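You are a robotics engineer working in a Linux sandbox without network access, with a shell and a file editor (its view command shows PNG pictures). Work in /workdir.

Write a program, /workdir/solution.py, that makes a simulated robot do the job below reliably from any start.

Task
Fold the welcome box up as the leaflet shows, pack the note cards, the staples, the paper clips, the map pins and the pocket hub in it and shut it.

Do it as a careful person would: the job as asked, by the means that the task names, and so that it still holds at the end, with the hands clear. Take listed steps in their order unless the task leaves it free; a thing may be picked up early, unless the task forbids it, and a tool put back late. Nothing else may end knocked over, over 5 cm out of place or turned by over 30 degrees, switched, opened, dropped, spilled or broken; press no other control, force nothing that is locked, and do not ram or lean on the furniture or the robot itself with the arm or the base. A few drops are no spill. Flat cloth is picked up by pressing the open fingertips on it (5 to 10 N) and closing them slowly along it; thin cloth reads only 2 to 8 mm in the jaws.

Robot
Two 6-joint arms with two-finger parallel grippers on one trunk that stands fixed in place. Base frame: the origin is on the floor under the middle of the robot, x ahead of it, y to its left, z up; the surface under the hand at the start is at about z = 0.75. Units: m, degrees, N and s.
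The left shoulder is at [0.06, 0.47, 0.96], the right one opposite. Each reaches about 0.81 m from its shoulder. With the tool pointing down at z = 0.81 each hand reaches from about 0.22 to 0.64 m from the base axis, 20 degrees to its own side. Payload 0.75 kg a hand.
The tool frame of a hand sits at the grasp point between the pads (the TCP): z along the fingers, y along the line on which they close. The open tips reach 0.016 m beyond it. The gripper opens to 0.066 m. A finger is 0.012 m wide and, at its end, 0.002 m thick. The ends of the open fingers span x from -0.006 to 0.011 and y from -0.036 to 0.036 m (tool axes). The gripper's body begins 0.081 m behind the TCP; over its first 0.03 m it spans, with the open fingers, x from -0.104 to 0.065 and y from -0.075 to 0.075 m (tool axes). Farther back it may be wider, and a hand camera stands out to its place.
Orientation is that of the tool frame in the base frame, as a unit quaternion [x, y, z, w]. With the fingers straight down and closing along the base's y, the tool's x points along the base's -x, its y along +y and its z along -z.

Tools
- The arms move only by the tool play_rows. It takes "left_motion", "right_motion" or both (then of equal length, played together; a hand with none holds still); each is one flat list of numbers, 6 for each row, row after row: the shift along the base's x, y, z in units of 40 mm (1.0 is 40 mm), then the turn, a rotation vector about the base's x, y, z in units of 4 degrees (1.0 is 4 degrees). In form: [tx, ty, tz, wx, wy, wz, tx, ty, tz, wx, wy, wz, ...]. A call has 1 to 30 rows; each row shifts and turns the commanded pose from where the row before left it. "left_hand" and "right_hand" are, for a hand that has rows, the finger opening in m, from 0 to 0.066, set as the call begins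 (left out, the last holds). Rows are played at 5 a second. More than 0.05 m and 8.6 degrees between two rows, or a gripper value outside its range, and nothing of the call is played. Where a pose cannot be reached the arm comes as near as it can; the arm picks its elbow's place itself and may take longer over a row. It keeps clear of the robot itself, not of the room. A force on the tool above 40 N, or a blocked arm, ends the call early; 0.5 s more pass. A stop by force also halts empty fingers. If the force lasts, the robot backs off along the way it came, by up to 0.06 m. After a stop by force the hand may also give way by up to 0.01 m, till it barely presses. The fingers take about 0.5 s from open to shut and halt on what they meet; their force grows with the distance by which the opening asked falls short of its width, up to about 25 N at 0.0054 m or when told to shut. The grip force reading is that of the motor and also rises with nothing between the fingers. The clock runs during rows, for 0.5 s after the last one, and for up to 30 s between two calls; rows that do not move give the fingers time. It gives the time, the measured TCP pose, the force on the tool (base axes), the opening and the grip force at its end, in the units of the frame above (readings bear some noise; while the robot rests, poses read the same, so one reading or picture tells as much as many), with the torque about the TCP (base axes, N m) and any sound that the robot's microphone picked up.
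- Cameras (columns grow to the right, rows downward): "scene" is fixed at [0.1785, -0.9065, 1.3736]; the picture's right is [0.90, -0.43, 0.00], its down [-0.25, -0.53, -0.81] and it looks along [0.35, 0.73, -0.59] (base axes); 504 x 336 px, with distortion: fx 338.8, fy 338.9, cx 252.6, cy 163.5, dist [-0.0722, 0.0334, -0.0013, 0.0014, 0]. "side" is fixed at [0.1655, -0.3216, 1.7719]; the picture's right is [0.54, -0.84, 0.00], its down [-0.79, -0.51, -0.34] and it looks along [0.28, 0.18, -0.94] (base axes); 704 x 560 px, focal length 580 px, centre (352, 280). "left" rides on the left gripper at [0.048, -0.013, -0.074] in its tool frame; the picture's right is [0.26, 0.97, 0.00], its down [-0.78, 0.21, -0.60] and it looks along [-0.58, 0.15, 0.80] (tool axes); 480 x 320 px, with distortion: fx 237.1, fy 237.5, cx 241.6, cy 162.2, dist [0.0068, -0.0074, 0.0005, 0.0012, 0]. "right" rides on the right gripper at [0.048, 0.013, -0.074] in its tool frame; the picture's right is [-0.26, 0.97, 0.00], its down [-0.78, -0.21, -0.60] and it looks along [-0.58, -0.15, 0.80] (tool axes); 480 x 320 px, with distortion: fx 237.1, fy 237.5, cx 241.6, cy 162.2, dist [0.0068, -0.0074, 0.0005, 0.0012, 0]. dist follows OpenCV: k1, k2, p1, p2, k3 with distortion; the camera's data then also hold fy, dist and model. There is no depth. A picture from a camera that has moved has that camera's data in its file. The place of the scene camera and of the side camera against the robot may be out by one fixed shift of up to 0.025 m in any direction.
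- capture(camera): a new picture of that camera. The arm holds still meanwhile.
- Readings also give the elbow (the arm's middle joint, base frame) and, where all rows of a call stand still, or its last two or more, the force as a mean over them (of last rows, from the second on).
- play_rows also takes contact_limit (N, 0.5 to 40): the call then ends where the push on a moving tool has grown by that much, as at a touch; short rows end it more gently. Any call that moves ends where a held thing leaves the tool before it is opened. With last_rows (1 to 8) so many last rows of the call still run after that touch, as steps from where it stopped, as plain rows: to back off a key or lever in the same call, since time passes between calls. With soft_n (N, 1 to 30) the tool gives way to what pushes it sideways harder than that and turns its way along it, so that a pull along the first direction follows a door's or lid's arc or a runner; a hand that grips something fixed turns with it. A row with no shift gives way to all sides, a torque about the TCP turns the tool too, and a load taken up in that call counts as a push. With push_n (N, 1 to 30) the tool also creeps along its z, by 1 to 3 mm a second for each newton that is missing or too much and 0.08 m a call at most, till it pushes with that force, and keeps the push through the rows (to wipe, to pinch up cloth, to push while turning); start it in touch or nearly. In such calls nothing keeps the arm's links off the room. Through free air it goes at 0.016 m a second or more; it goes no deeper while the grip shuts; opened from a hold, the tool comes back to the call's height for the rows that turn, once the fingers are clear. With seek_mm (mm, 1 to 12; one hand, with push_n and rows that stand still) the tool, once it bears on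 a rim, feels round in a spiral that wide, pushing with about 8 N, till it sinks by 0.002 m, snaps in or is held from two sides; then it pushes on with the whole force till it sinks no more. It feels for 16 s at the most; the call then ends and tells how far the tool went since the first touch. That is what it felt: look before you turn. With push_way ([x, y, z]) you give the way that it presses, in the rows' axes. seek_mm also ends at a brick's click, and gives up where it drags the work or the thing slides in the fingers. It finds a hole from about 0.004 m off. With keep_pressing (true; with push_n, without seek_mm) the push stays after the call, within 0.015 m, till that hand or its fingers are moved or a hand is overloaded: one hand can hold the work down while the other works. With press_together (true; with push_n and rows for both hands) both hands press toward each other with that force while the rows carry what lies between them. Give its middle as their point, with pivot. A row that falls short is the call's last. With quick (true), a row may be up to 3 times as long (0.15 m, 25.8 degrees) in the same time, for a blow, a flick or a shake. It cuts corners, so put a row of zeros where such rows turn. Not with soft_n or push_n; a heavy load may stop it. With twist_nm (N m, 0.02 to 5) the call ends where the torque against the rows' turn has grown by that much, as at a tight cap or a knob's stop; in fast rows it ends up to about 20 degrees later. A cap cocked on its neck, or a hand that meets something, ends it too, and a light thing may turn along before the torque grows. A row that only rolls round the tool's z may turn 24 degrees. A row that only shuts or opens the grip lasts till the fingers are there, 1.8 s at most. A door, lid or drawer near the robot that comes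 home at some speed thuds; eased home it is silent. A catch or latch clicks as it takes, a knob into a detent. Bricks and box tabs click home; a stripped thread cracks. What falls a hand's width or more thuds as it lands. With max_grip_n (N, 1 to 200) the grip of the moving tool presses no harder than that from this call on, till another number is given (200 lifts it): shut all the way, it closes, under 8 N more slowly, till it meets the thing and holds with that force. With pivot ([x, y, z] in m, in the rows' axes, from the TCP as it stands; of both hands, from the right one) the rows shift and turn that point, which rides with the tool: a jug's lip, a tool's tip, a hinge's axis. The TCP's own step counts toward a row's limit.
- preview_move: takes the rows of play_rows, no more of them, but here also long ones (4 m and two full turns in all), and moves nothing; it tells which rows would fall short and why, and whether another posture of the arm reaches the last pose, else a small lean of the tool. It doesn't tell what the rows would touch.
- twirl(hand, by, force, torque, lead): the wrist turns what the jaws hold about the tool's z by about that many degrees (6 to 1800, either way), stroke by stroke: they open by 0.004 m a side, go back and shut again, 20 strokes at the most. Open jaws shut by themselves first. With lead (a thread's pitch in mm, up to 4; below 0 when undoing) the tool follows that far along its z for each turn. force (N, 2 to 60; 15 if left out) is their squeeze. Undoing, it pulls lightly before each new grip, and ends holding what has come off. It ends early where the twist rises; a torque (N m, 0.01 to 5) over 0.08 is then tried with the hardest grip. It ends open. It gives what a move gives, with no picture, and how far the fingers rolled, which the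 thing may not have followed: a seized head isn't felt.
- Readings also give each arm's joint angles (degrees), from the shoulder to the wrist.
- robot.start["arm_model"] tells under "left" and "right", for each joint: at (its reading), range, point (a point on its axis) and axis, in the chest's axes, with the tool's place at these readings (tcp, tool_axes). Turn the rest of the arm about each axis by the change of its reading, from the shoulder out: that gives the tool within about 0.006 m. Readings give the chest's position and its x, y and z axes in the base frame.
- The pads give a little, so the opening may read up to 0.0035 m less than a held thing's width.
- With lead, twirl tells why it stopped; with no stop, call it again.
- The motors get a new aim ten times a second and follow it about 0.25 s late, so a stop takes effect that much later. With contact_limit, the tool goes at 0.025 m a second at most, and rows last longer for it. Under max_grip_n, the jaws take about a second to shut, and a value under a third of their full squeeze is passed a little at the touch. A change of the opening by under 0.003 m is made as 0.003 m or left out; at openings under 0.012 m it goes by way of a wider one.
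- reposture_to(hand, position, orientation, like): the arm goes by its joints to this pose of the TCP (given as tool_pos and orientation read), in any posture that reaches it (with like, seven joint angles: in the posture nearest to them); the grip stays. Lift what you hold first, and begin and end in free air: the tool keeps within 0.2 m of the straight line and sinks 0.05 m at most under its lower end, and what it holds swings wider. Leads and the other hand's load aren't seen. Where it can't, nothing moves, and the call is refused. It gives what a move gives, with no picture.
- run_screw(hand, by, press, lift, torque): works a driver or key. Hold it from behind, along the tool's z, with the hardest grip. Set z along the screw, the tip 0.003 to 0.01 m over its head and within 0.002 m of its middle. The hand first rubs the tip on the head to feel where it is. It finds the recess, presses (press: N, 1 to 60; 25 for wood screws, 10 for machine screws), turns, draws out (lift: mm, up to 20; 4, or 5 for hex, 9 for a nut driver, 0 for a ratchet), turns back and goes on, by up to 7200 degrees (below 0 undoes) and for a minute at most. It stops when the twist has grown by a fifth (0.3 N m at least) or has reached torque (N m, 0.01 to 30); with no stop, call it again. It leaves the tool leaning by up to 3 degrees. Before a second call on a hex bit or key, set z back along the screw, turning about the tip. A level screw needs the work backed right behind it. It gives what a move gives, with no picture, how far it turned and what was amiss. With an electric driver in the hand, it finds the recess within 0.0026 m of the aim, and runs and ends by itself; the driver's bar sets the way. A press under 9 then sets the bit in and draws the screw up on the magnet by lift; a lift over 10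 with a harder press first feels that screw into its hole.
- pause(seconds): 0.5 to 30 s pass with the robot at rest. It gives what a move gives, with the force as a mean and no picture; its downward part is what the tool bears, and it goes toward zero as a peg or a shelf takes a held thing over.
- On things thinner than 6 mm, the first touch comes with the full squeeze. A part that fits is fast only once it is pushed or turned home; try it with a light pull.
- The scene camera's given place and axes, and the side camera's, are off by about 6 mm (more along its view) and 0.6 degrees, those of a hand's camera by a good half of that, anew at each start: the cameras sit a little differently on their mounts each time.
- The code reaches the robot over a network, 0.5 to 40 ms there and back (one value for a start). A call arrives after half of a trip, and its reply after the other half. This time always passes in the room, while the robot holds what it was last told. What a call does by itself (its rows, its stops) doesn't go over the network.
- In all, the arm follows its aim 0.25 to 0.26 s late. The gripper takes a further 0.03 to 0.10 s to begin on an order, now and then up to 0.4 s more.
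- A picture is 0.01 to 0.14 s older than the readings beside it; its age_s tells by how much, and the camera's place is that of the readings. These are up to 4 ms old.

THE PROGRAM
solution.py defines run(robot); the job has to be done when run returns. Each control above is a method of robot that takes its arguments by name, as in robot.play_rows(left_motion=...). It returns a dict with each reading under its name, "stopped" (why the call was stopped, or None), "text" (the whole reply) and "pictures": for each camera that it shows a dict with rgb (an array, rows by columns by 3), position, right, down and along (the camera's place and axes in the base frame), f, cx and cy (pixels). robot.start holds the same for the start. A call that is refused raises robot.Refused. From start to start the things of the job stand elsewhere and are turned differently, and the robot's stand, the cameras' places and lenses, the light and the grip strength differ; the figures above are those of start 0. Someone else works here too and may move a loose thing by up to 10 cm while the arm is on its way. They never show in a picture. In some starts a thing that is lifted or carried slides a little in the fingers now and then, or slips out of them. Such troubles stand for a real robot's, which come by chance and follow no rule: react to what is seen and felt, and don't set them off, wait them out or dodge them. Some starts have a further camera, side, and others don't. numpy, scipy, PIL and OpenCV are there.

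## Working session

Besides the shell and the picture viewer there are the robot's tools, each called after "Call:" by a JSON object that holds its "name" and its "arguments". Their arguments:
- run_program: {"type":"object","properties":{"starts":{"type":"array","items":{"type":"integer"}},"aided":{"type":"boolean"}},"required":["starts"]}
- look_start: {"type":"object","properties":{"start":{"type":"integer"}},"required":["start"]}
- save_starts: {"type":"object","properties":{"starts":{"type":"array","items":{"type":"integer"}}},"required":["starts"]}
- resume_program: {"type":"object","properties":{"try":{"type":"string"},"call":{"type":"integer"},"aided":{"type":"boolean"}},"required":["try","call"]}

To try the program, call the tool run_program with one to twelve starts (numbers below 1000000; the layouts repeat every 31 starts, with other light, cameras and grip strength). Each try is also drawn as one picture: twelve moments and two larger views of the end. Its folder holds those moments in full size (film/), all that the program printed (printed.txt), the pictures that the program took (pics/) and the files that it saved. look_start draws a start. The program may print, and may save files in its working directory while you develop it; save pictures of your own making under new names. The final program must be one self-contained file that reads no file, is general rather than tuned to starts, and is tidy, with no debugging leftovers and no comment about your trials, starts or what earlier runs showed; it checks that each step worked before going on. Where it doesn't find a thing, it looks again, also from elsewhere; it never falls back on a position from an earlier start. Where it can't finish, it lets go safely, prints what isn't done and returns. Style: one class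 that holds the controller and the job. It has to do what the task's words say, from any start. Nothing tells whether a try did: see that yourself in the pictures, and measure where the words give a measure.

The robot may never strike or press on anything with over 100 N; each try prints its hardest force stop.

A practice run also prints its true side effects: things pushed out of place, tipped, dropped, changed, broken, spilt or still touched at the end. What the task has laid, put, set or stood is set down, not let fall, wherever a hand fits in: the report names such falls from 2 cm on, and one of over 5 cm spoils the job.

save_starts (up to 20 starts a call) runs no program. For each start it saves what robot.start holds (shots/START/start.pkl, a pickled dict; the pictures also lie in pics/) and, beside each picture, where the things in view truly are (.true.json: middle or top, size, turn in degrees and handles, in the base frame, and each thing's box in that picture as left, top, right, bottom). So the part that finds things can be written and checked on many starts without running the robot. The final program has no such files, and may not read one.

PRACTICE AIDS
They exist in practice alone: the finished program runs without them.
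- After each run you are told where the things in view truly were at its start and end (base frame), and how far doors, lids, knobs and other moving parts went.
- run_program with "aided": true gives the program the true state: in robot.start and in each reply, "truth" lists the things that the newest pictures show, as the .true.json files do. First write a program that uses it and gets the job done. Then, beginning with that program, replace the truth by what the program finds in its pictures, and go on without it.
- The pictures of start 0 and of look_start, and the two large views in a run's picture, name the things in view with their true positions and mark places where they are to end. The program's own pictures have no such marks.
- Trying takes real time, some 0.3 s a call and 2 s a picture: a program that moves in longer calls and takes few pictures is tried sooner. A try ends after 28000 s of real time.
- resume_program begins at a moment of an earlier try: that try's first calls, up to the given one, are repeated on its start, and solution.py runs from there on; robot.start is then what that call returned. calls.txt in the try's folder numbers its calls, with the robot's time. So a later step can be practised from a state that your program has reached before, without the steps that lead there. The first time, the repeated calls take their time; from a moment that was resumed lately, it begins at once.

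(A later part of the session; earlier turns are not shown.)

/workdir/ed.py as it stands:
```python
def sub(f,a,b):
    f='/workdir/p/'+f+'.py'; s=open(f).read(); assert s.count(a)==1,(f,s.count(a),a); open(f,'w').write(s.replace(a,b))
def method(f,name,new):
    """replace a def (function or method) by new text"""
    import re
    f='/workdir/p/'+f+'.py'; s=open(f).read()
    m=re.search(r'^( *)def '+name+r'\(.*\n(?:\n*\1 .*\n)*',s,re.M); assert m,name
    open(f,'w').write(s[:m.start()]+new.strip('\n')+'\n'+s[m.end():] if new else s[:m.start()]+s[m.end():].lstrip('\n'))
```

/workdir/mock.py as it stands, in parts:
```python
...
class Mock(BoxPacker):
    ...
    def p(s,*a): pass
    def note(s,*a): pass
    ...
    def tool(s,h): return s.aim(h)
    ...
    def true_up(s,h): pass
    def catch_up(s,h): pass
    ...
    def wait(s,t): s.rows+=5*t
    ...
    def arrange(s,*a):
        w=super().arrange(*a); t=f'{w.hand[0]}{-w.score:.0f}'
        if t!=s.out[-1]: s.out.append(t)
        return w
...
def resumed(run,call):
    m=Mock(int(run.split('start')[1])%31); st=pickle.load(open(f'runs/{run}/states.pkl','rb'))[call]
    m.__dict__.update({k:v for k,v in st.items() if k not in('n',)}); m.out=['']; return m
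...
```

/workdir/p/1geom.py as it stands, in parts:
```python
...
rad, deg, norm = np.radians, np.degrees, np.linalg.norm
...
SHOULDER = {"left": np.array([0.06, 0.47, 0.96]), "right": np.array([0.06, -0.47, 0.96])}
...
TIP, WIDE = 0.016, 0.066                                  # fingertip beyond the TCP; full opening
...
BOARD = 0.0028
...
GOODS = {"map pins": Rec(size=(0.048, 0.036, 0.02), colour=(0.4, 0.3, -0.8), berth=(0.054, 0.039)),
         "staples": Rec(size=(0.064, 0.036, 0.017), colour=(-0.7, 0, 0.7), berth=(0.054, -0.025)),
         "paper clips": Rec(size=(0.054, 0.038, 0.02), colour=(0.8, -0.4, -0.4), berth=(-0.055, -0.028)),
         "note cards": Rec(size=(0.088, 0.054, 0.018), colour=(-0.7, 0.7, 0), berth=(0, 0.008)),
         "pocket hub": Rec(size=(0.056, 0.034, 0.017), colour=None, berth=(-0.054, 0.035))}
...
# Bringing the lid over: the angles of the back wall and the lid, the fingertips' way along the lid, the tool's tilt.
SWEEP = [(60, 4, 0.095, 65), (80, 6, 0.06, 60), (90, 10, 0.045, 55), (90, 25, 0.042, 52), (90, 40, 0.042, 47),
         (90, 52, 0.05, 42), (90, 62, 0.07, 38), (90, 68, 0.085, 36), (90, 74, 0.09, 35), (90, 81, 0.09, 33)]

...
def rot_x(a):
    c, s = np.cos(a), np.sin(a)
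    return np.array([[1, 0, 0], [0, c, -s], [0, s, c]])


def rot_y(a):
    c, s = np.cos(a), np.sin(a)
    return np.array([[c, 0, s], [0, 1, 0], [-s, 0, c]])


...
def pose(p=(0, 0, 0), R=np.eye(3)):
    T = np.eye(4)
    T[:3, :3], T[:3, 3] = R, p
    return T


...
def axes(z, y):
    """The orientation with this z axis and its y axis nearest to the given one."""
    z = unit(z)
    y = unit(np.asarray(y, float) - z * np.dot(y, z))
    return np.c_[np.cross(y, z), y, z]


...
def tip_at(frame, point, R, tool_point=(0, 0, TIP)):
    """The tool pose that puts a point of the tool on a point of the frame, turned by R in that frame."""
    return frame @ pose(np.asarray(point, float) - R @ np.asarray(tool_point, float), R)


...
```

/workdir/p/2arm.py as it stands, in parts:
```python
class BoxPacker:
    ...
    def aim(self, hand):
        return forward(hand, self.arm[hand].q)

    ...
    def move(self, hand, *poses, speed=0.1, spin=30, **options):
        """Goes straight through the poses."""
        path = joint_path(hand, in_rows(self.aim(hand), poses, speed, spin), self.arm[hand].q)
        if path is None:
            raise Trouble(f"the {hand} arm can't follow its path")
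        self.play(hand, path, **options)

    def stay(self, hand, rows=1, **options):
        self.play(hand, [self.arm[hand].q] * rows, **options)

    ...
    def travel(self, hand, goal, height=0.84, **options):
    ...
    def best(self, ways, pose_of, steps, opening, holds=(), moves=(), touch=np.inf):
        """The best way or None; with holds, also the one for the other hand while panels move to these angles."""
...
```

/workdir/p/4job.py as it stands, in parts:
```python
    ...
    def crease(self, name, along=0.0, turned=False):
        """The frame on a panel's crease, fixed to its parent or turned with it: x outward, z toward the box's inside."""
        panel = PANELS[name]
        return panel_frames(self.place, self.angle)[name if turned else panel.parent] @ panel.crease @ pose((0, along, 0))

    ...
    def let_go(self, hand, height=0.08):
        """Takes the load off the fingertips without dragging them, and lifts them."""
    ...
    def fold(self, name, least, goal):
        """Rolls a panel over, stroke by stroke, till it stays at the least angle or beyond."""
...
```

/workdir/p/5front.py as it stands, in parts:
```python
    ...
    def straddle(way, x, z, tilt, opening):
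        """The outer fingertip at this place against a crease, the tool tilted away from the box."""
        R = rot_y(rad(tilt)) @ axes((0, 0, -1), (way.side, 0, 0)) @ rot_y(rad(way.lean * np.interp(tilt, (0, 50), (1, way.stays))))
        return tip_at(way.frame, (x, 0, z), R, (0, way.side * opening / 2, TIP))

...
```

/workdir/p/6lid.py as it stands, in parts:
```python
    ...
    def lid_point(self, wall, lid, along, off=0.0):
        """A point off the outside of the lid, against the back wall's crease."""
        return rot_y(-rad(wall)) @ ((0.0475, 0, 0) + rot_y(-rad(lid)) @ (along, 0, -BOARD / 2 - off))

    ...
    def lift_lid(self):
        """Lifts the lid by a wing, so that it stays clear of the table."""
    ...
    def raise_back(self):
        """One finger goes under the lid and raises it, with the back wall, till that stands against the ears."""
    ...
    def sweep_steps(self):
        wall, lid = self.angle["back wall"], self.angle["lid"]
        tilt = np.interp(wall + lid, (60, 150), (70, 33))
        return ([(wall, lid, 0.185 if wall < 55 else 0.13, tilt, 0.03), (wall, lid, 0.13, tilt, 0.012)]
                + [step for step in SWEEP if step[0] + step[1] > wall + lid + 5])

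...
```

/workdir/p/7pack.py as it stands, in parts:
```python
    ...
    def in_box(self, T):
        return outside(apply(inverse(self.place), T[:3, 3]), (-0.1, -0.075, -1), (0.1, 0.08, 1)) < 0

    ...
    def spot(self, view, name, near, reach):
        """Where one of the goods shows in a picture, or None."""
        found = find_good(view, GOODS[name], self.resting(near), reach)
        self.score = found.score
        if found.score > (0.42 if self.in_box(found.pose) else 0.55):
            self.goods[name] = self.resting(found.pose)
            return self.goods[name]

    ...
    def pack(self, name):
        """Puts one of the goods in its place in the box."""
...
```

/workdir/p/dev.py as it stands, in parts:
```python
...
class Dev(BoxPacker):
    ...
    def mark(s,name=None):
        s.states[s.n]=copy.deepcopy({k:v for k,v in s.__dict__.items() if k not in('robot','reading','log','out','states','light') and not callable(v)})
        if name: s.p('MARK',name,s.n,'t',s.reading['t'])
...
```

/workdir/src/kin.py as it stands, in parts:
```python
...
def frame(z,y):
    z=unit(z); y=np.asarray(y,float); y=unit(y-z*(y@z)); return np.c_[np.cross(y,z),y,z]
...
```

```bash
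cd /workdir && cat p/dev.py; echo -------; cat p/x.py; echo ------; cat mock.py; echo -----; cat m1.py; cat o; cat show.py; cat ed.py
```

```text
import sys, pickle, copy, time, traceback
np.set_printoptions(precision=4,suppress=True,linewidth=200)
KNOWN=('taken','stopped','text','t','truth','pictures','chest position','chest axes','arm_model')
def short(k): return ''.join(w[0] for w in k.split())
class Dev(BoxPacker):
    def __init__(s,robot,state=None):
        super().__init__(robot); s.log=[]; s.truth={}; s.n=0; s.out=[]; s.states={}; s.last={}; s.gauge=np.eye(4)
        if state:
            s.__dict__.update(pickle.load(open(f'/workdir/runs/{state[0]}/states.pkl','rb'))[state[1]])
            if state[0]<'076': s.fresh=set(s.truth); s.gauge=s.place@inverse(s.truebox())
        s.verbose=False; s.rescue=True; s.take(robot.start)
    def p(s,*a): s.out.append(' '.join(str(x) for x in a))
    def mark(s,name=None):
        s.states[s.n]=copy.deepcopy({k:v for k,v in s.__dict__.items() if k not in('robot','reading','log','out','states','light') and not callable(v)})
        if name: s.p('MARK',name,s.n,'t',s.reading['t'])
    def call(s,control,**a):
        s.n+=1; r=s.take(super().call(control,**a))
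        if control=='capture':
            c=a['camera']; s.log.append(dict(cam=c,tag=str(s.n),pic=r['pictures'][c],r={k:v for k,v in s.reading.items() if k not in('pictures','truth','text')},truth=dict(s.truth),fresh=s.fresh))
        return r
    def take(s,r):
        s.fresh=set()
        for t in r.get('truth') or []:
            k=t['name'].replace('welcome box ',''); s.truth[k]=t; s.fresh.add(k)
        if r.get('stopped'): s.p(s.n,'STOP',r['stopped'][8:75])
        for k in r:
            if k not in KNOWN and not k.startswith(('left_','right_','stopped in')) and 'allow a turn' not in k and k!='stops so far': s.p(s.n,'NOTE',k[:60],':',str(r[k])[:90])
        return r
    def cap(s,c): s.call('capture',camera=c)
    def truebox(s):
        tr=s.truth; a=[(0,0)];b=[tr['welcome box']['centre'][:2]]
        for k,p in PANELS.items():
            if p.parent=='floor' and k in s.fresh: a.append(p.crease[:2,3]);b.append(tr[k]['pivot'][:2])
        a=np.array(a)@[1,1j];b=np.array(b)@[1,1j]
        yaw=np.angle(((b-b.mean())*np.conj(a-a.mean())).sum()+0.01*np.exp(1j*rad(tr['welcome box']['yaw']))); c=b.mean()-a.mean()*np.exp(1j*yaw)
        return s.gauge@pose([c.real,c.imag,0.75],rot_z(yaw))
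    def perr(s,A,B=None):
        B=s.truebox() if B is None else B
        return ' '.join(f'{v:.1f}' for v in (*(A[:2,3]-B[:2,3])*1000,deg(wrap(2*(heading(A)-heading(B))))/2))
    def shown(s,k,t):
        new=abs(s.last.get(k,0)-t['now'])>1.2
        if new: s.last[k]=t['now']
        return new
    def tr(s):
        if 'welcome box' not in s.fresh: return ''
        b=s.truth['welcome box']
        return ' '.join(map(str,['@',*b['centre'][:2],round(b['yaw'])%360,f"tilt{b['tilt']}" if b['tilt'] else '',*[short(k)+'='+str(round(t['now'])) for k,t in s.truth.items() if 'now' in t and k in s.fresh and s.shown(k,t)]]))
    def note(s,h,tag=''):
        if not s.verbose: return
        if isinstance(s.verbose,str): s.cap(OTHER[h] if s.verbose=='other' else s.verbose)
        B=s.place[:3,:3]; s.mark()
        s.p(f'{s.n:3d}',tag,'e',*(B.T@(s.tool(h)[:3,3]-s.aim(h)[:3,3])*1000).round().astype(int),'F',*(B.T@s.reading[h+'_ft_force']).round().astype(int),'op',round(s.opening(h)*1000,1),round(s.reading[h+'_grasp_force']),s.tr())
    def track(s,view,names,reach):
        s.log[-1]['track']=dict(pose=view.pose,mask=np.packbits(np.isnan(view.shade)),names=names,reach=reach,place=s.place,angle=dict(s.angle))
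        f=super().track(view,names,reach)
        if 'welcome box' in s.fresh:
            bad={k:round(f.angles[k]-s.truth[k]['now']) for k in PANELS if k in s.fresh and abs(f.angles[k]-s.truth[k]['now'])>2.5 and ('ear' not in k or k in names or s.angle[k])}
            s.p(s.n,'look',view.hand[0],'' if f.sure else 'UNSURE',f'{f.hits:.0f} {f.share:.2f} err',s.perr(f.place),*[f'{short(k)}{v:+d}' for k,v in bad.items()],s.tr())
            if s.rescue and f.sure and (any(abs(v)>8 for v in bad.values()) or norm(f.place[:2,3]-s.truebox()[:2,3])>0.008):
                s.p('RESCUE'); f.place=s.truebox(); f.angles.update({k:s.truth[k]['now'] for k in bad}); s.angle.update({k:s.truth[k]['now'] for k in bad})
        else: s.p(s.n,'look',view.hand[0],f.sure,f'{f.hits:.0f} {f.share:.2f}',*[f'{short(k)}={f.angles[k]:.0f}' for k in names])
        return f
    def spot(s,view,name,near,reach):
        f=super().spot(view,name,near,reach); s.log[-1].setdefault('spots',[]).append((name,near,reach,view.pose))
        if name==s.now: s.p(s.n,'spot',short(name),f'{s.score:.2f}',name in s.fresh and f is not None and s.perr(f,s.item(name)),s.inbox(name))
        return f
    def item(s,k): return s.gauge@pose(s.truth[k]['centre'],rot_z(rad(s.truth[k]['yaw'])))
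    def inbox(s,k):
        T=inverse(s.truebox())@s.item(k)
        return f"in {(T[:3,3]*1000).round()} {deg(heading(T))%180:.0f} t{s.truth[k]['tilt']}" if k in s.fresh and norm(T[:2,3])<.13 else ''
    def pack(s,name):
        s.now=name; s.mark(); super().pack(name)
    def look(s,*a,**k):
        v=super().look(*a,**k); s.mark(); return v
    def shift_box(s,goal):
        s.p('shift to',goal[:2,3].round(3),round(deg(heading(goal)))%360); super().shift_box(goal)
    def survey(s):
        super().survey(); cv2.imwrite('light.png',np.uint8(np.clip(np.nan_to_num(s.light),0,1.2)*200)[::-1,::-1])
        for h,a in s.arm.items(): s.p(h,deg(a.offset).round(1),(a.eye[:3,3]*1000).round(1))
        if s.truth:
            s.fresh=set(s.truth); t=s.truth.get('goods tray')
            s.p('box err',s.perr(s.place),s.tr(),'tray err',t and s.perr(s.tray,pose(t['centre'],rot_z(rad(t['yaw'])))),'edge',s.near_limit[1][[0,-1]].round(3))
            s.gauge=s.place@inverse(s.truebox())
        s.mark('surveyed')
def run(robot):
    t0=time.time(); d=Dev(robot,STATE)
    try: job(d)
    except Exception: d.p('EXC',repr(sys.exc_info()[1]),*[f'{f.name}:{f.lineno}' for f in traceback.extract_tb(sys.exc_info()[2])[1:]])
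    d.p('real',round(time.time()-t0),'cpu',round(time.process_time()),'sim',d.reading['t'],'calls',d.n)
    pickle.dump(d.log,open('log.pkl','wb')); pickle.dump(d.states,open('states.pkl','wb')); open('out.txt','w').write('\n'.join(d.out)+'\n')
-------
STATE=('079_start20',764)
def close(d):
    steps=d.sweep_steps()
    way=d.arrange(lambda: d.sweep_way(steps)); h=way.hand; o=way.hold.hand; d.p(h,way.lean,way.side,way.score,way.hold.cost); d.mark('arr')
    back=pose(d.place[:3,:3]@(0,-0.025,0.005))@way.hold.down
    d.travel(o,back,opening=0.021,max_grip_n=200); d.move(o,way.hold.down,speed=0.03); d.verbose='other'; d.note(o,'cage')
    d.travel(h,way.poses[0],0.95,opening=0.012,max_grip_n=200)
    for T,s in zip(way.poses[1:],steps[1:]):
        d.move(h,T,speed=0.05,force=way.frame[:3,:3]@rot_y(-rad(s[0]+s[1]))@(0,0,min(0.3,0.02*s[1])/s[2]))
        d.note(h,str(np.round(s[:2]))+str((d.place[:3,:3].T@(d.tool(o)-d.aim(o))[:3,3]*1000).round()))
    d.cap('scene')
    d.move(o,pose(d.place[:3,:3]@(0,-0.04,0.01))@d.aim(o),speed=0.03); d.note(h,'free')
    for s,f in (((90,86,.11,30),3),((90,90,.12,28),5),((90,90,.12,28),10),((90,90,.12,28),22)):
        d.move(h,d.on_lid(way,*s),speed=0.03,force=(0,0,-f)); d.note(h,str(s))
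    d.wait(3); d.let_go(h,0.03); d.note(h,'off')
def job(d):
    d.raise_back(); d.mark('back')
    for k in GOODS: d.pack(k)
    d.mark('packed'); close(d)
------
from lib import *
import traceback
EDGE={}
class Mock(BoxPacker):
    def __init__(s,n):
        st=pickle.load(open(f'shots/{n}/start.pkl','rb')); super().__init__(Rec(start=st,Refused=KeyError)); s.out=[]; s.rows=0; s.tr=things(n)
        s.place=truebox(s.tr); V=[]
        try: s.tray,s.near_limit,s.far_limit=pickle.load(open(f'v/map{n}.pkl','rb'))
        except OSError:
            for c in ('scene','side'):
                v=view_of(st['pictures'][c]); v.pose=s.place@inverse(search_box(v,[s.place],s.angle,0.06,0.004)[0])@v.pose; V.append(v)
            s.map_table(V)
            c=np.array([s.tr[k]['centre'] for k in ('note cards','map pins','pocket hub') if k in s.tr])
            if norm(s.tray[:2,3]-(c[0]+c[1:].mean(0))[:2]/2)>0.05:
                d=c[1:].mean(0)-c[0]; s.tray=pose((*(c[0]+c[1:].mean(0))[:2]/2,TABLE),rot_z(np.arctan2(d[1],d[0])+np.pi/2)); print('tray fixed',n)
            pickle.dump((s.tray,s.near_limit,s.far_limit),open(f'v/map{n}.pkl','wb'))
        for h in SHOULDER: s.park(h)
    def p(s,*a): pass
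    def note(s,*a): pass
    def mark(s,*a): pass
    def play(s,hand,path,opening=None,force=None,**o):
        a=s.arm[hand]; a.q=path[-1]; s.rows+=len(path)+2.5
        if opening is not None: a.opening=opening
        if force is not None: a.force=np.array(force,float)
    def reposture(s,h,q): s.arm[h].q=q; s.out.append('REPOST')
    def joints(s,h): return s.arm[h].q
    def tool(s,h): return s.aim(h)
    def opening(s,h): return s.arm[h].opening
    def true_up(s,h): pass
    def catch_up(s,h): pass
    def press(s,h,n): s.stay(h,4,force=(0,0,-n))
    def wait(s,t): s.rows+=5*t
    def snap(s,h): return Rec(q=s.arm[h].q)
    def track(s,v,names,reach): return Rec(sure=True,place=s.place,angles=s.angle)
    def shift_box(s,g): s.out.append(f'>({g[0,3]*100:.0f},{g[1,3]*100:.0f},{deg(heading(g))%360:.0f})'); super().shift_box(g)
    def arrange(s,*a):
        w=super().arrange(*a); t=f'{w.hand[0]}{-w.score:.0f}'
        if t!=s.out[-1]: s.out.append(t)
        return w
def dry(n):
    m=Mock(n); t=time.time(); m.out.append(f'{n}:({m.place[0,3]*100:.0f},{m.place[1,3]*100:.0f},{deg(heading(m.place))%360:.0f})')
    try: job(m)
    except Trouble as e: m.out.append('FAIL '+str(e)[:40]+' in '+'/'.join(f.name for f in traceback.extract_tb(e.__traceback__)[2:5]))
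    return ' '.join(m.out)+f' T{m.rows/5:.0f} cpu{time.time()-t:.0f}'
def main(j):
    global job; job=j
    from multiprocessing import Pool
    cv2.setNumThreads(1)
    for r in Pool(2).imap(dry,[int(a) for a in sys.argv[1:]] or range(31)): print(r,flush=True)
def why(s,hand,poses,opening,others=(),touch=np.inf):
    path=joint_path(hand,in_rows(poses[0],poses,0.2,40))
    if path is None: return print('nopath',[None if joints_for(hand,T) is None else deg(joints_for(hand,T)).round().astype(int).tolist() for T in (poses[0],poses[len(poses)//2],poses[-1])])
    f,b=(np.vstack(p) for p in zip(*[arm_points(hand,q,opening) for q in path])); w=np.vstack([f,b]); l=np.vstack([f[f[:,2]>touch],b]); x,y,z=w.T
    g=dict(stand=np.maximum(x-.198,z-.865).min(),far=(np.interp(y,*s.far_limit)-x+.7*(z-TABLE)).min(),tray=(outside(apply(inverse(s.tray),w),-TRAY-(0,0,1),TRAY+(0,0,.018))-.004).min(),table=l[:,2].min()-TABLE-.002,edge=np.maximum(s.table_room(f)-.005,3*(f[:,2]-TABLE-.006)).min())
    for n,F in panel_frames(s.place,s.angle).items(): g[n]=outside(apply(inverse(F),l),*PANELS[n].extent).min()-.005
    if len(others): g['other']=cKDTree(others).query(w)[0].min()-.04
    q=deg(path); print({k:round(v*1000) for k,v in g.items() if v<.008},'jr',round(min(map(joint_room,path))),'q5',q[:,4].min().round(),'q3',q[:,2].min().round(),'swing',np.abs(np.diff(q,axis=0)).sum().round()); return path
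def resumed(run,call):
    m=Mock(int(run.split('start')[1])%31); st=pickle.load(open(f'runs/{run}/states.pkl','rb'))[call]
    m.__dict__.update({k:v for k,v in st.items() if k not in('n',)}); m.out=['']; return m
def _spot(s,view,name,near,reach):
    t=s.tr[name]; return s.goods.setdefault(name,s.resting(pose(t['centre'],rot_z(rad(t['yaw'])))))
def _carry(s,name,way):
    s.opening=lambda h:np.abs(way.grip[:2,1])@GOODS[name].size[:2]; s.out.append(name[-4:]+'%d/%d'%tuple(abs(deg(way.grip[:2,2])).round())); BoxPacker.carry(s,name,way); del s.opening
Mock.spot=_spot; Mock.carry=_carry
-----
from mock import *
def job(d):
    for k in PANELS:
        if k not in('floor','back wall','lid'): d.angle[k]=90.
    d.angle['back wall']=45.
    for k in GOODS: d.pack(k)
main(job)
#!/usr/bin/env python3
import sys,glob,re,os
n=sys.argv[1] if len(sys.argv)>1 and sys.argv[1]!='-' else sorted(os.listdir('/workdir/runs'))[-1][:3]
for r in sorted(glob.glob(f'/workdir/runs/{n}*')):
    print('==',r[14:]); t=open(r+'/out.txt').read()
    if len(sys.argv)>2 and 'MARK '+sys.argv[2] in t: t=t[t.index('MARK '+sys.argv[2]):]
    t=re.sub(r'^(left|right) \[.*\n','',t,flags=re.M)
    t=re.sub(r'look (\w)  \d+ [01]\.\d+ err -?[01]\.\d -?[01]\.\d -?0\.\d',r'\1',t)
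    t=re.sub(r'\n[a-z ]+ (?:hold|turn) (\d+) set \S+ score (\S+)',r' h\1 s\2',t)
    t=re.sub(r'@ 0(\.\d+) (-?)0(\.\d+)',r'@\1 \2\3',t)
    print(re.sub(' +',' ',t))
import sys,glob,pickle,cv2,numpy as np
runs=sorted(glob.glob('runs/*')); a=sys.argv[1:]
run=[r for r in runs if a[0] in r][-1] if a and a[0]!='-' else runs[-1]
print(run); print(open(run+'/out.txt').read())
L=pickle.load(open(run+'/log.pkl','rb'))
if len(a)>1: L=[e for e in L if e['cam'] in a[1]]
ims=[]; cv2.imwrite('v/a.png',np.zeros((8,8,3),np.uint8))
if not L: sys.exit()
for i,e in enumerate(L):
    im=e['pic']['rgb']
    if e['cam']=='left': im=im[::-1,::-1].copy()
    im=cv2.resize(im,(480,320),interpolation=cv2.INTER_AREA); im=np.clip(im*(230/np.percentile(im,98)),0,255).astype(np.uint8)
    cv2.putText(im,f"{i} {e['cam']} {e['tag']}",(4,16),0,0.55,(255,0,0),2); ims.append(im)
n=3 if len(ims)<=9 else 4
while len(ims)%n: ims.append(ims[0]*0)
im=np.vstack([np.hstack(ims[i:i+n]) for i in range(0,len(ims),n)])
cv2.imwrite('v/a.png',cv2.resize(im,None,fx=1320/im.shape[1],fy=1320/im.shape[1],interpolation=cv2.INTER_AREA)[...,::-1])
def sub(f,a,b):
    f='/workdir/p/'+f+'.py'; s=open(f).read(); assert s.count(a)==1,(f,s.count(a),a); open(f,'w').write(s.replace(a,b))
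def method(f,name,new):
    """replace a def (function or method) by new text"""
    import re
    f='/workdir/p/'+f+'.py'; s=open(f).read()
    m=re.search(r'^( *)def '+name+r'\(.*\n(?:\n*\1 .*\n)*',s,re.M); assert m,name
    open(f,'w').write(s[:m.start()]+new.strip('\n')+'\n'+s[m.end():] if new else s[:m.start()]+s[m.end():].lstrip('\n'))
```

```bash
cd /workdir && python3 - <<'E'
from ed import *
sub('7pack','if found.score > (0.42 if self.in_box(found.pose) else 0.55):','if found.score > (0.42 if self.in_box(found.pose) else 0.55 if GOODS[name].colour else 0.61):')
sub('x',"STATE=('079_start20',764)","STATE=('084_start20',866)")
sub('x',"""    d.raise_back(); d.mark('back')
    for k in GOODS: d.pack(k)
""","""    d.goods.pop('pocket hub',0); d.pack('pocket hub')
""")
E
./mk; ./o 084 | tail -30
```

```text
793 r fw-3 iw+3 @.408 -.055 155 bw=37
carry left -7 [-29. 0.]
797 spot mp 0.83 0.6 -0.1 -0.0 
808 l fw-3 @.405 -.054 156 
808 spot mp 0.73 0.3 1.9 0.6 in [56. 35. 13.] 90 t0
810 spot s 0.76 -0.6 3.7 -0.0 
carry left -2 [10. 0.]
812 spot s 0.80 -0.8 0.5 -0.0 
823 l fw-3 @.405 -.053 156 
823 spot s 0.64 4.6 -0.0 -0.1 in [ 56. -23. 11.] 90 t0
825 spot pc 0.75 -0.9 3.4 1.0 
shift to [ 0.367 -0.057] 172
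835 r @.377 -.057 171 
carry left -9 [18. 9.]
838 spot pc 0.72 -0.7 -2.0 -1.0 
849 l fw-3 @.377 -.056 171 
849 spot pc 0.71 0.5 2.2 -0.6 in [-52. -25. 13.] 90 t0
851 spot nc 0.56 -1.4 2.4 -0.0 
carry left -3 [-29. 0.]
855 spot nc 0.78 0.5 1.9 -0.0 
866 look l 29 0.65 err 0.0 2.5 0.0 @.378 -.057 171 
866 spot nc 0.63 1.0 10.1 0.2 in [ 2. 11. 12.] 90 t0
868 spot ph 0.55 -178.0 -101.5 14.0 
shift to [ 0.371 -0.119] 171
879 r @.381 -.118 171 
carry right -5 [29. 0.]
882 spot ph 0.30 False 
EXC Trouble('the pocket hub moved') job:1586 pack:1550 pack:1474 carry:1422
real 217 cpu 19 sim 1958.2 calls 882
```

Call:
{"name": "resume_program", "arguments": {"try": "084_start20", "call": 866, "aided": true}}

```text
start 20: the program ran to its end; ended at 2027 s after 71 calls; force stops 0; side effects: kit box lid is still touched; picture: runs/085_start20/film.png
truly, at the start (base frame, m): welcome box middle [0.481, -0.191, 0.751], turned 179.0 degrees; note cards middle [0.42, 0.151, 0.763], turned 70.0 degrees; welcome box inside top [0.481, -0.193, 0.753], turned 179.0 degrees; staples middle [0.489, 0.092, 0.762], turned 155.0 degrees; paper clips middle [0.512, 0.153, 0.764], turned 160.0 degrees; map pins middle [0.577, 0.051, 0.764], turned 153.0 degrees; pocket hub middle [0.601, 0.114, 0.762], turned 159.0 degrees; goods tray middle [0.51, 0.113, 0.754], turned 67.0 degrees; welcome box right front ear middle [0.359, -0.081, 0.751], turned to -0.0 degrees (shut 90.0, open 0.0); welcome box right side middle [0.356, -0.188, 0.751], turned to 0.0 degrees (shut 90.0, open 0.0); welcome box inner wall middle [0.485, -0.031, 0.751], turned to -0.0 degrees (shut 90.0, open 0.0); welcome box wall top middle [0.485, -0.058, 0.751], turned to -0.0 degrees (shut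 90.0, open 0.0); welcome box right back ear middle [0.354, -0.293, 0.751], turned to 0.0 degrees (shut 90.0, open 0.0); welcome box front wall middle [0.484, -0.085, 0.751], turned to -0.0 degrees (shut 90.0, open 0.0); welcome box back wall middle [0.479, -0.297, 0.751], turned to -0.0 degrees (shut 90.0, open 0.0); welcome box right lid wing middle [0.361, -0.398, 0.751], turned to 0.0 degrees (shut 90.0, open 0.0)
truly, at the end (base frame, m): welcome box middle [0.375, -0.044, 0.751], turned 179.0 degrees; note cards middle [0.373, -0.054, 0.762], turned 89.0 degrees; staples middle [0.32, -0.02, 0.761], turned 88.0 degrees; paper clips middle [0.43, -0.022, 0.763], turned 92.0 degrees; map pins middle [0.319, -0.078, 0.763], turned 90.0 degrees; pocket hub middle [0.43, -0.08, 0.761], turned 89.0 degrees; welcome box lid middle [0.375, -0.055, 0.819], turned to 78.8 degrees (shut 90.0, open 0.0); welcome box wall top middle [0.377, 0.034, 0.799], turned to 92.1 degrees (shut 90.0, open 0.0); welcome box lid flap middle [0.377, 0.023, 0.82], turned to 92.2 degrees (shut 90.0, open 0.0); welcome box front wall middle [0.377, 0.038, 0.776], turned to 89.4 degrees (shut 90.0, open 0.0); welcome box inner wall middle [0.377, 0.03, 0.776], turned to 87.0 degrees (shut 90.0, open 0.0); welcome box right lid wing middle [0.28, -0.045, 0.803], turned to 96.3 degrees (shut 90.0, open 0.0); welcome box left lid wing middle [0.47, -0.049, 0.803], turned to 97.2 degrees (shut 90.0, open 0.0); welcome box back wall middle [0.374, -0.127, 0.776], turned to 86.0 degrees (shut 90.0, open 0.0); welcome box right side middle [0.274, -0.042, 0.776], turned to 90.9 degrees (shut 90.0, open 0.0); welcome box left side middle [0.477, -0.046, 0.776], turned to 90.0 degrees (shut 90.0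, open 0.0)
truly, parts that move: welcome box right front ear turns from 90 (shut) to 0 (open) degrees: -0 at the start, -0 to -0 on the way, -0 at the end; welcome box right side turns from 90 (shut) to 0 (open) degrees: 0 at the start, 0 to 91.6 on the way, 90.9 at the end; welcome box inner wall turns from 90 (shut) to 0 (open) degrees: -0 at the start, -0 to 87 on the way, 87 at the end; welcome box wall top turns from 90 (shut) to 0 (open) degrees: -0 at the start, -0 to 92.4 on the way, 92.1 at the end; welcome box right back ear turns from 90 (shut) to 0 (open) degrees: 0 at the start, 0 to 96.4 on the way, 95.5 at the end; welcome box front wall turns from 90 (shut) to 0 (open) degrees: -0 at the start, -0 to 90.5 on the way, 89.4 at the end; welcome box back wall turns from 90 (shut) to 0 (open) degrees: -0 at the start, -0 to 90.8 on the way, 86 at the end; welcome box right lid wing turns from 90 (shut) to 0 (open) degrees: 0 at the start, 0 to 96.3 on the way, 96.3 at the end
```

```bash
cd /workdir && python3 show.py 085
```

```text
runs/085_start20
868 spot ph 0.79 2.2 7.3 -2.0 
868 spot ph 0.79 2.2 7.3 -2.0 
shift to [ 0.356 -0.059] 179
878 look r  36 0.69 err 0.9 -0.3 -0.0 @ 0.37 -0.06 178 
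carry left -16 [29.  9.]
882 spot ph 0.87 -1.5 0.1 -0.0 
893 look l  39 0.65 err -1.0 2.7 -0.2 @ 0.37 -0.06 178 
893 spot ph 0.83 -1.0 5.2 -0.5 in [-55.  35.  11.] 90 t0
MARK packed 893 t 1978.6
right 0 1 -3.8633403832518716 0.0
MARK arr 895 t 1986.3
899 cage e -2 -2 0 F 2 -2 1 op 20.7 0 @ 0.37 -0.06 178 
903 [35.  0.][-2. -1. -0.] e -1 -1 0 F -1 1 2 op 12.1 0 @ 0.37 -0.06 178 
905 [60  4][-2. -1. -0.] e 0 -2 -1 F 1 2 -2 op 12.1 0 @ 0.37 -0.06 178  bw=63 l=2
907 [80  6][-2. -1. -0.] e 1 -4 0 F 3 3 0 op 12.1 0 @ 0.371 -0.056 178  bw=82 l=4
909 [90 10][-2. -1. -0.] e 2 -5 0 F 3 5 2 op 12.1 0 @ 0.371 -0.056 178  bw=91 l=12
911 [90 25][-2. -1. -1.] e 3 -5 0 F 2 5 1 op 12.1 0 @ 0.37 -0.056 178  l=27
913 [90 40][-2. -1. -1.] e 3 -4 -1 F 2 4 4 op 12.1 0 @ 0.37 -0.056 178  l=42
915 [90 52][-3. -2. -1.] e 2 1 -5 F 2 6 3 op 12.1 0 @ 0.371 -0.054 178  l=54
917 [90 62][-3. -3. -1.] e 0 1 -5 F 3 6 2 op 12.1 0 @ 0.372 -0.054 178  l=64
919 [90 68][-7. -6. -3.] e -6 7 -4 F 4 9 6 op 12.1 1 @ 0.376 -0.05 178  l=66 lf=95
921 [90 74][-10.  -9.  -5.] e -9 7 0 F 2 9 7 op 12.1 0 @ 0.379 -0.047 178  rbe=95 l=70 lf=102
923 [90 81][-10.  -9.  -6.] e -8 5 0 F 1 7 5 op 11.9 0 @ 0.379 -0.047 178  rbe=96 l=79 lf=112
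926 free e -3 2 -2 F 1 4 3 op 12.1 0 @ 0.376 -0.046 179  l=81 lf=96 lbe=96
928 (90, 86, 0.11, 30) e 0 2 -4 F 3 4 1 op 12.1 0 @ 0.375 -0.045 179  l=88 lf=92
930 (90, 90, 0.12, 28) e -1 6 -3 F 4 5 4 op 12.1 0 @ 0.375 -0.044 179  l=92
932 (90, 90, 0.12, 28) e -2 6 -3 F 2 4 9 op 12.1 0 @ 0.375 -0.044 179 
934 (90, 90, 0.12, 28) e -2 6 -4 F 3 4 23 op 12.1 0 @ 0.375 -0.044 179 
937 off e -4 0 -1 F 0 1 -2 op 12.1 0 @ 0.375 -0.044 179  bw=86 l=79
real 98 cpu 3 sim 2026.8 calls 937
```

View /workdir/v/a.png

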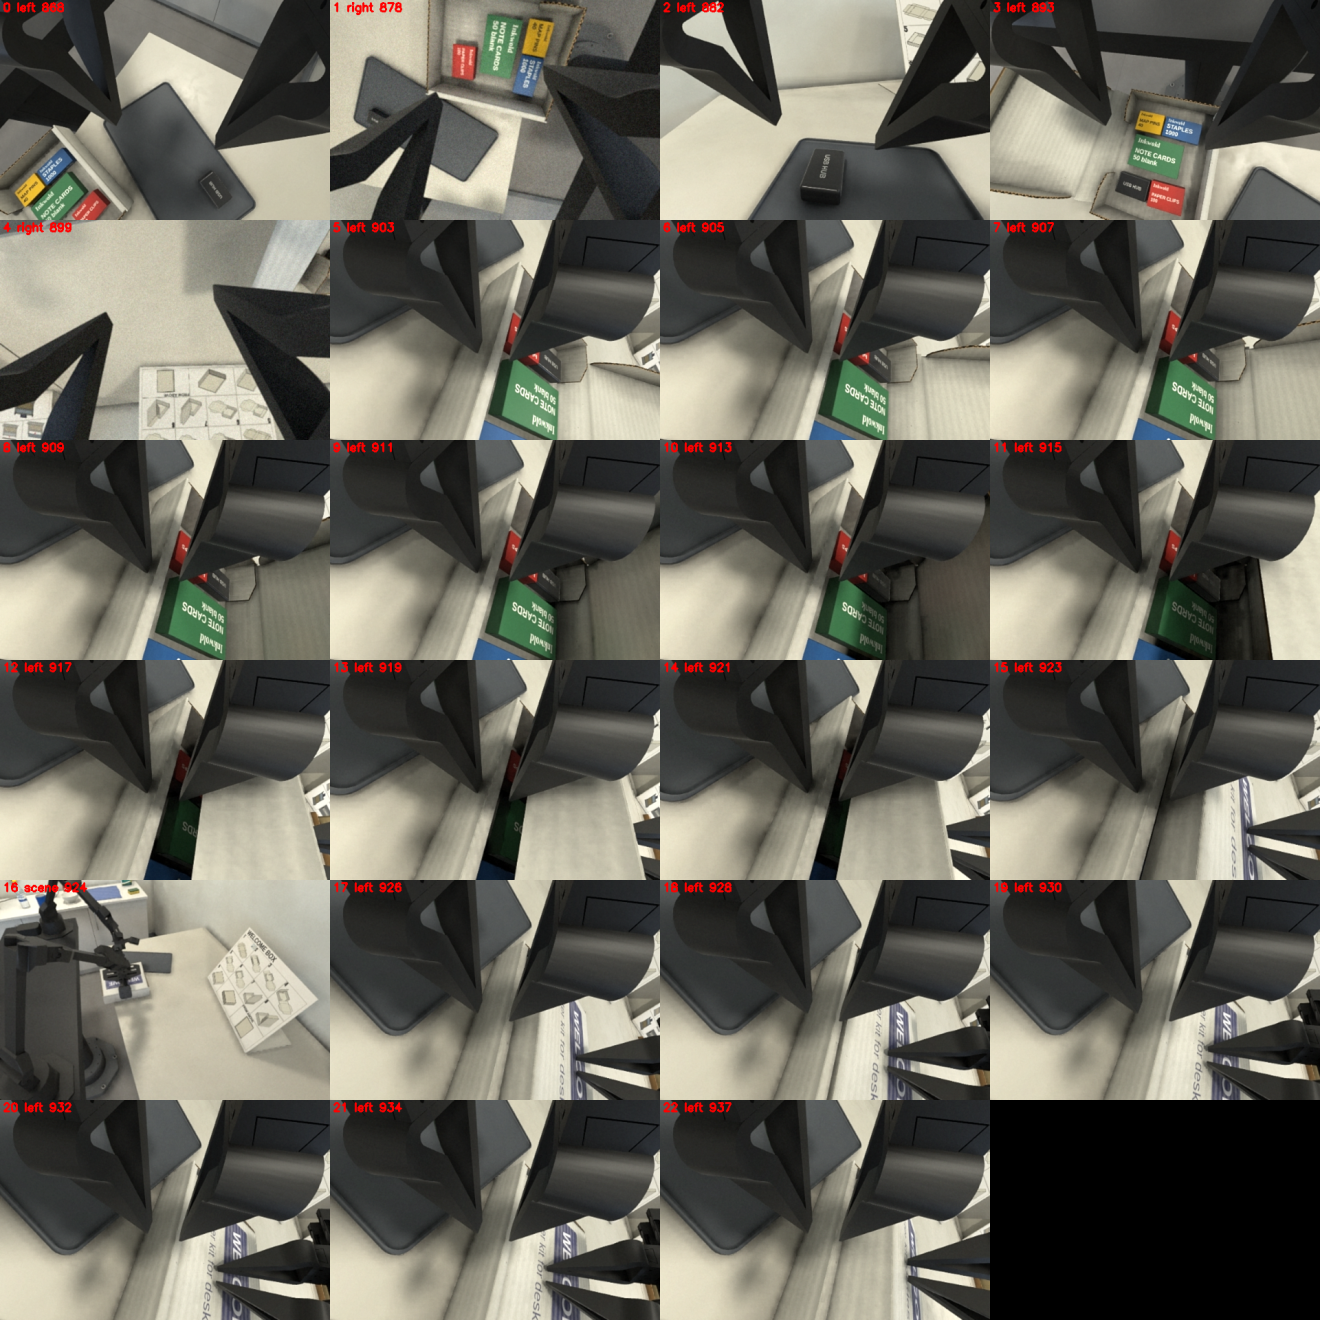

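```bash
cd /workdir
./o 079 | tail -22
```

```text
604 r iw+3 @.391 -.121 161 llw=97 h159 s-4
shift to [ 0.444 -0.126] 185
613 look r 46 0.77 err 2.3 -0.1 0.2 @.449 -.122 185 
630 r rlw-3 @.453 -.122 185 rlw=43 h159 s-6
646 r @.458 -.124 184 rlw=72 h159 s-3
661 r @.462 -.126 184 rlw=97 h159 s-3
MARK wings 661 t 1416.6
678 r lf+3 @.46 -.126 185 lf=2 h153 s-2
695 r @.457 -.122 185 lf=38 h153 s-2
711 r @.457 -.121 185 lf=67 h153 s-2
726 r @.459 -.119 185 lf=92 h153 s-2
MARK flap 726 t 1554.6
shift to [ 0.411 -0.064] 161
735 r @.418 -.061 161 
755 look r 53 0.84 err -0.9 2.1 0.5 @.419 -.061 161 bw=13
shift to [ 0.43 -0.093] 154
764 r @.435 -.085 154 
784 r l-13 rlw+19 @.449 -.091 158 rs=92 bw=33 rlw=78 l=9
RESCUE
MARK back 784 t 1751.0
real 951 cpu 178 sim 1751.0 calls 784
```

```bash
cd /workdir && python3 - <<'E'
from ed import *
sub('1geom',"""SWEEP = [(60, 4, 0.095, 65), (80, 6, 0.06, 60), (90, 10, 0.045, 55), (90, 25, 0.042, 52), (90, 40, 0.042, 47),
         (90, 52, 0.05, 42), (90, 62, 0.07, 38), (90, 68, 0.085, 36), (90, 74, 0.09, 35), (90, 81, 0.09, 33)]""",
"""SWEEP = [(60, 4, 0.095, 65), (80, 6, 0.06, 60), (90, 10, 0.045, 55), (90, 25, 0.042, 54), (90, 40, 0.042, 53),
         (90, 50, 0.046, 52), (90, 58, 0.05, 52)]""")
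method('6lid','sweep_way','''
    def backstops(self, name):
        """The ways in which a hand could set its fingertips against the outside of a wall."""
        return [Rec(hand=hand, cost=0.1 * abs(lean), push=-self.crease(name)[:3, 0],
                    down=tip_at(self.crease(name), (0.0053, 0, 0.035), rot_y(rad(45)) @ rot_x(rad(lean)) @ axes((0, 0, -1), (0, side, 0)), (0.0025, 0, TIP)))
                for hand, lean, side in product(SHOULDER, (0, 15, -15, 28, -28), (1, -1))]

    def on_flap(self, way, lid, flap, tilt, off=0.0):
        """The outer fingertip on the outside of the flap, the other one over the lid."""
        x, _, z = self.lid_point(90, lid, 0.1532, -BOARD / 2) + rot_y(-rad(90 + lid + flap)) @ (0.024, 0, -BOARD / 2 - off)
        return self.straddle(way, -0.1632 - x, z, tilt, 0.04)

    def tuck_steps(self):
        flap = self.angle["lid flap"]
        return ([(46, flap, 14, 0.004), (56, flap, 12, 0.001)] + [(68, a, 9 + 0.07 * (a - 60)) for a in np.linspace(flap, 106, 5)]
                + [(73, 106, 16), (79, 104, 22), (80, 92, 18, 0.002), (85, 90, 8, 0.004)])

    def shut_way(self):
        sweeps = [Rec(hand=hand, side=side, lean=lean, frame=self.crease("back wall"), cost=0.1 * abs(lean))
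                  for hand, side, lean in product(SHOULDER, (1, -1), (0, 15, -15))]
        way = self.best(sweeps, self.on_lid, self.sweep_steps(), 0.02, self.backstops("front wall"), {"back wall": 90, "lid": 55})
        if way:
            tucks = [Rec(hand=way.hold.hand, side=side, lean=lean, stays=1, frame=self.crease("front wall"), cost=0.2 * abs(lean))
                     for side, lean in product((1, -1), (0, 15, -15))]
            way.tuck = self.best(tucks, self.on_flap, self.tuck_steps()[:-1], 0.04, self.backstops("back wall"), dict.fromkeys(["back wall"], np.nan))
            if way.tuck:
                way.score = min(way.score, way.tuck.score)
                return way
''')
open('/workdir/p/x.py','w').write('''STATE=('079_start20',695)
def close(d):
    steps=d.sweep_steps()
    way=d.arrange(d.shut_way); h=way.hand; o=way.hold.hand; t=way.tuck; d.p(h,way.lean,way.side,way.score,way.hold.cost,t.lean,t.score); d.mark('arr')
    def oth(h): return str((d.place[:3,:3].T@(d.tool(h)-d.aim(h))[:3,3]*1000).round())
    d.travel(o,pose(-0.02*way.hold.push)@way.hold.down,opening=0.02,max_grip_n=200); d.move(o,way.hold.down,speed=0.03); d.verbose='other'
    d.travel(h,way.poses[0],0.95,opening=0.02,max_grip_n=200)
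    for T,s in zip(way.poses[1:],steps[1:]):
        d.move(h,T,speed=0.05,force=way.frame[:3,:3]@rot_y(-rad(s[0]+s[1]))@(0,0,min(0.25,0.02*s[1])/s[2]))
    d.stay(h,2,force=(0,0,-4.1)); d.note(h,'swept'+oth(o))
    d.move(o,pose(-0.04*way.hold.push)@way.hold.down,pose(-0.04*way.hold.push)@t.poses[0],t.poses[0],opening=0.04); d.true_up(o); d.note(h,'over')
    d.move(o,*t.poses[1:3],speed=0.04); d.note(h,'landed'+oth(o))
    d.move(h,pose(-0.012*t.hold.push+(0,0,0.045))@t.hold.down,pose(-0.012*t.hold.push)@t.hold.down,force=(0,0,0),speed=0.06); d.true_up(h); d.note(h,'behind'+oth(o))
    d.move(h,t.hold.down,speed=0.03); d.note(h,'stop'+oth(o))
    for T,s in zip(t.poses[3:],d.tuck_steps()[3:]):
        f=0.2*(s[1]-d.angle['lid flap'])*(len(s)<4)
        d.stay(h,2,force=f*t.hold.push)
        d.move(o,T,speed=0.02,force=-f*t.hold.push-(0,0,1+f*np.sin(rad(81-s[0]))))
        d.note(h,str(s[:2])+oth(o))
        d.catch_up(h); d.catch_up(o)
    d.move(o,d.straddle(t,-0.002,0.052,-4,0.04),speed=0.02,spin=10,force=(0,0,-8)); d.note(h,'down'+oth(o))
    d.wait(3); d.let_go(o); d.note(h,'off'); d.move(h,pose(-0.03*t.hold.push)@t.hold.down); d.note(h,'free'); d.wait(20); d.note(h,'later')
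def job(d):
    d.fold('lid flap',52,60); d.lift_lid(); d.raise_back(); d.mark('back')
    for k in GOODS: d.pack(k)
    d.mark('packed'); close(d)
''')
E
./mk; cat > m4.py <<'E'
from mock import *
m=resumed('085_start20',893); m.angle['lid flap']=60.
w=m.shut_way(); print(w and (w.score,w.tuck.score,w.tuck.lean,w.tuck.side))
E
OMP_NUM_THREADS=1 python3 m4.py
```

```text
(np.float64(-11.826179834767487), np.float64(-1.51136039679228), 0, 1)
```

Call:
{"name": "resume_program", "arguments": {"try": "079_start20", "call": 695, "aided": true}}

```text
start 20: the program ran to its end; ended at 1977 s after 232 calls; force stops 0; side effects: none; picture: runs/086_start20/film.png
truly, at the start (base frame, m): welcome box middle [0.481, -0.191, 0.751], turned 179.0 degrees; note cards middle [0.42, 0.151, 0.763], turned 70.0 degrees; welcome box inside top [0.481, -0.193, 0.753], turned 179.0 degrees; staples middle [0.489, 0.092, 0.762], turned 155.0 degrees; paper clips middle [0.512, 0.153, 0.764], turned 160.0 degrees; map pins middle [0.577, 0.051, 0.764], turned 153.0 degrees; pocket hub middle [0.601, 0.114, 0.762], turned 159.0 degrees; goods tray middle [0.51, 0.113, 0.754], turned 67.0 degrees; welcome box right front ear middle [0.359, -0.081, 0.751], turned to -0.0 degrees (shut 90.0, open 0.0); welcome box right side middle [0.356, -0.188, 0.751], turned to 0.0 degrees (shut 90.0, open 0.0); welcome box inner wall middle [0.485, -0.031, 0.751], turned to -0.0 degrees (shut 90.0, open 0.0); welcome box wall top middle [0.485, -0.058, 0.751], turned to -0.0 degrees (shut 90.0, open 0.0); welcome box right back ear middle [0.354, -0.293, 0.751], turned to 0.0 degrees (shut 90.0, open 0.0); welcome box front wall middle [0.484, -0.085, 0.751], turned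 to -0.0 degrees (shut 90.0, open 0.0); welcome box back wall middle [0.479, -0.297, 0.751], turned to -0.0 degrees (shut 90.0, open 0.0); welcome box right lid wing middle [0.361, -0.398, 0.751], turned to 0.0 degrees (shut 90.0, open 0.0)
truly, at the end (base frame, m): welcome box middle [0.369, -0.036, 0.751], turned 176.0 degrees; note cards middle [0.366, -0.045, 0.762], turned 87.0 degrees; welcome box inside top [0.369, -0.038, 0.753], turned 176.0 degrees; staples middle [0.313, -0.01, 0.761], turned 85.0 degrees; paper clips middle [0.428, -0.017, 0.763], turned 87.0 degrees; map pins middle [0.312, -0.07, 0.763], turned 87.0 degrees; pocket hub middle [0.425, -0.076, 0.761], turned 88.0 degrees; welcome box back wall middle [0.362, -0.134, 0.77], turned to 48.2 degrees (shut 90.0, open 0.0); welcome box lid middle [0.36, -0.162, 0.863], turned to 32.2 degrees (shut 90.0, open 0.0); welcome box wall top middle [0.374, 0.042, 0.799], turned to 92.3 degrees (shut 90.0, open 0.0); welcome box left back ear middle [0.438, -0.12, 0.775], turned to 88.4 degrees (shut 90.0, open 0.0); welcome box left lid wing middle [0.456, -0.151, 0.869], turned to 97.2 degrees (shut 90.0, open 0.0); welcome box inner wall middle [0.374, 0.039, 0.776], turned to 86.9 degrees (shut 90.0, open 0.0); welcome box right lid wing middle [0.266, -0.138, 0.869], turned to 95.8 degrees (shut 90.0, open 0.0); welcome box front wall middle [0.374, 0.046, 0.776], turned to 89.4 degrees (shut 90.0, open 0.0); welcome box left front ear middle [0.446, 0.037, 0.775], turned to 89.6 degrees (shut 90.0, open 0.0)
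truly, parts that move: welcome box right front ear turns from 90 (shut) to 0 (open) degrees: -0 at the start, -0 to 90.1 on the way, 89.6 at the end; welcome box right side turns from 90 (shut) to 0 (open) degrees: 0 at the start, 0 to 90.6 on the way, 90.4 at the end; welcome box inner wall turns from 90 (shut) to 0 (open) degrees: -0 at the start, -1.3 to 108 on the way, 86.9 at the end; welcome box wall top turns from 90 (shut) to 0 (open) degrees: -0 at the start, -0 to 98.3 on the way, 92.3 at the end; welcome box right back ear turns from 90 (shut) to 0 (open) degrees: 0 at the start, 0 to 91 on the way, 88.6 at the end; welcome box front wall turns from 90 (shut) to 0 (open) degrees: -0 at the start, -1.1 to 90.6 on the way, 89.4 at the end; welcome box back wall turns from 90 (shut) to 0 (open) degrees: -0 at the start, -0.4 to 90.6 on the way, 48.2 at the end; welcome box right lid wing turns from 90 (shut) to 0 (open) degrees: 0 at the start, 0 to 163.3 on the way, 95.8 at the end
```

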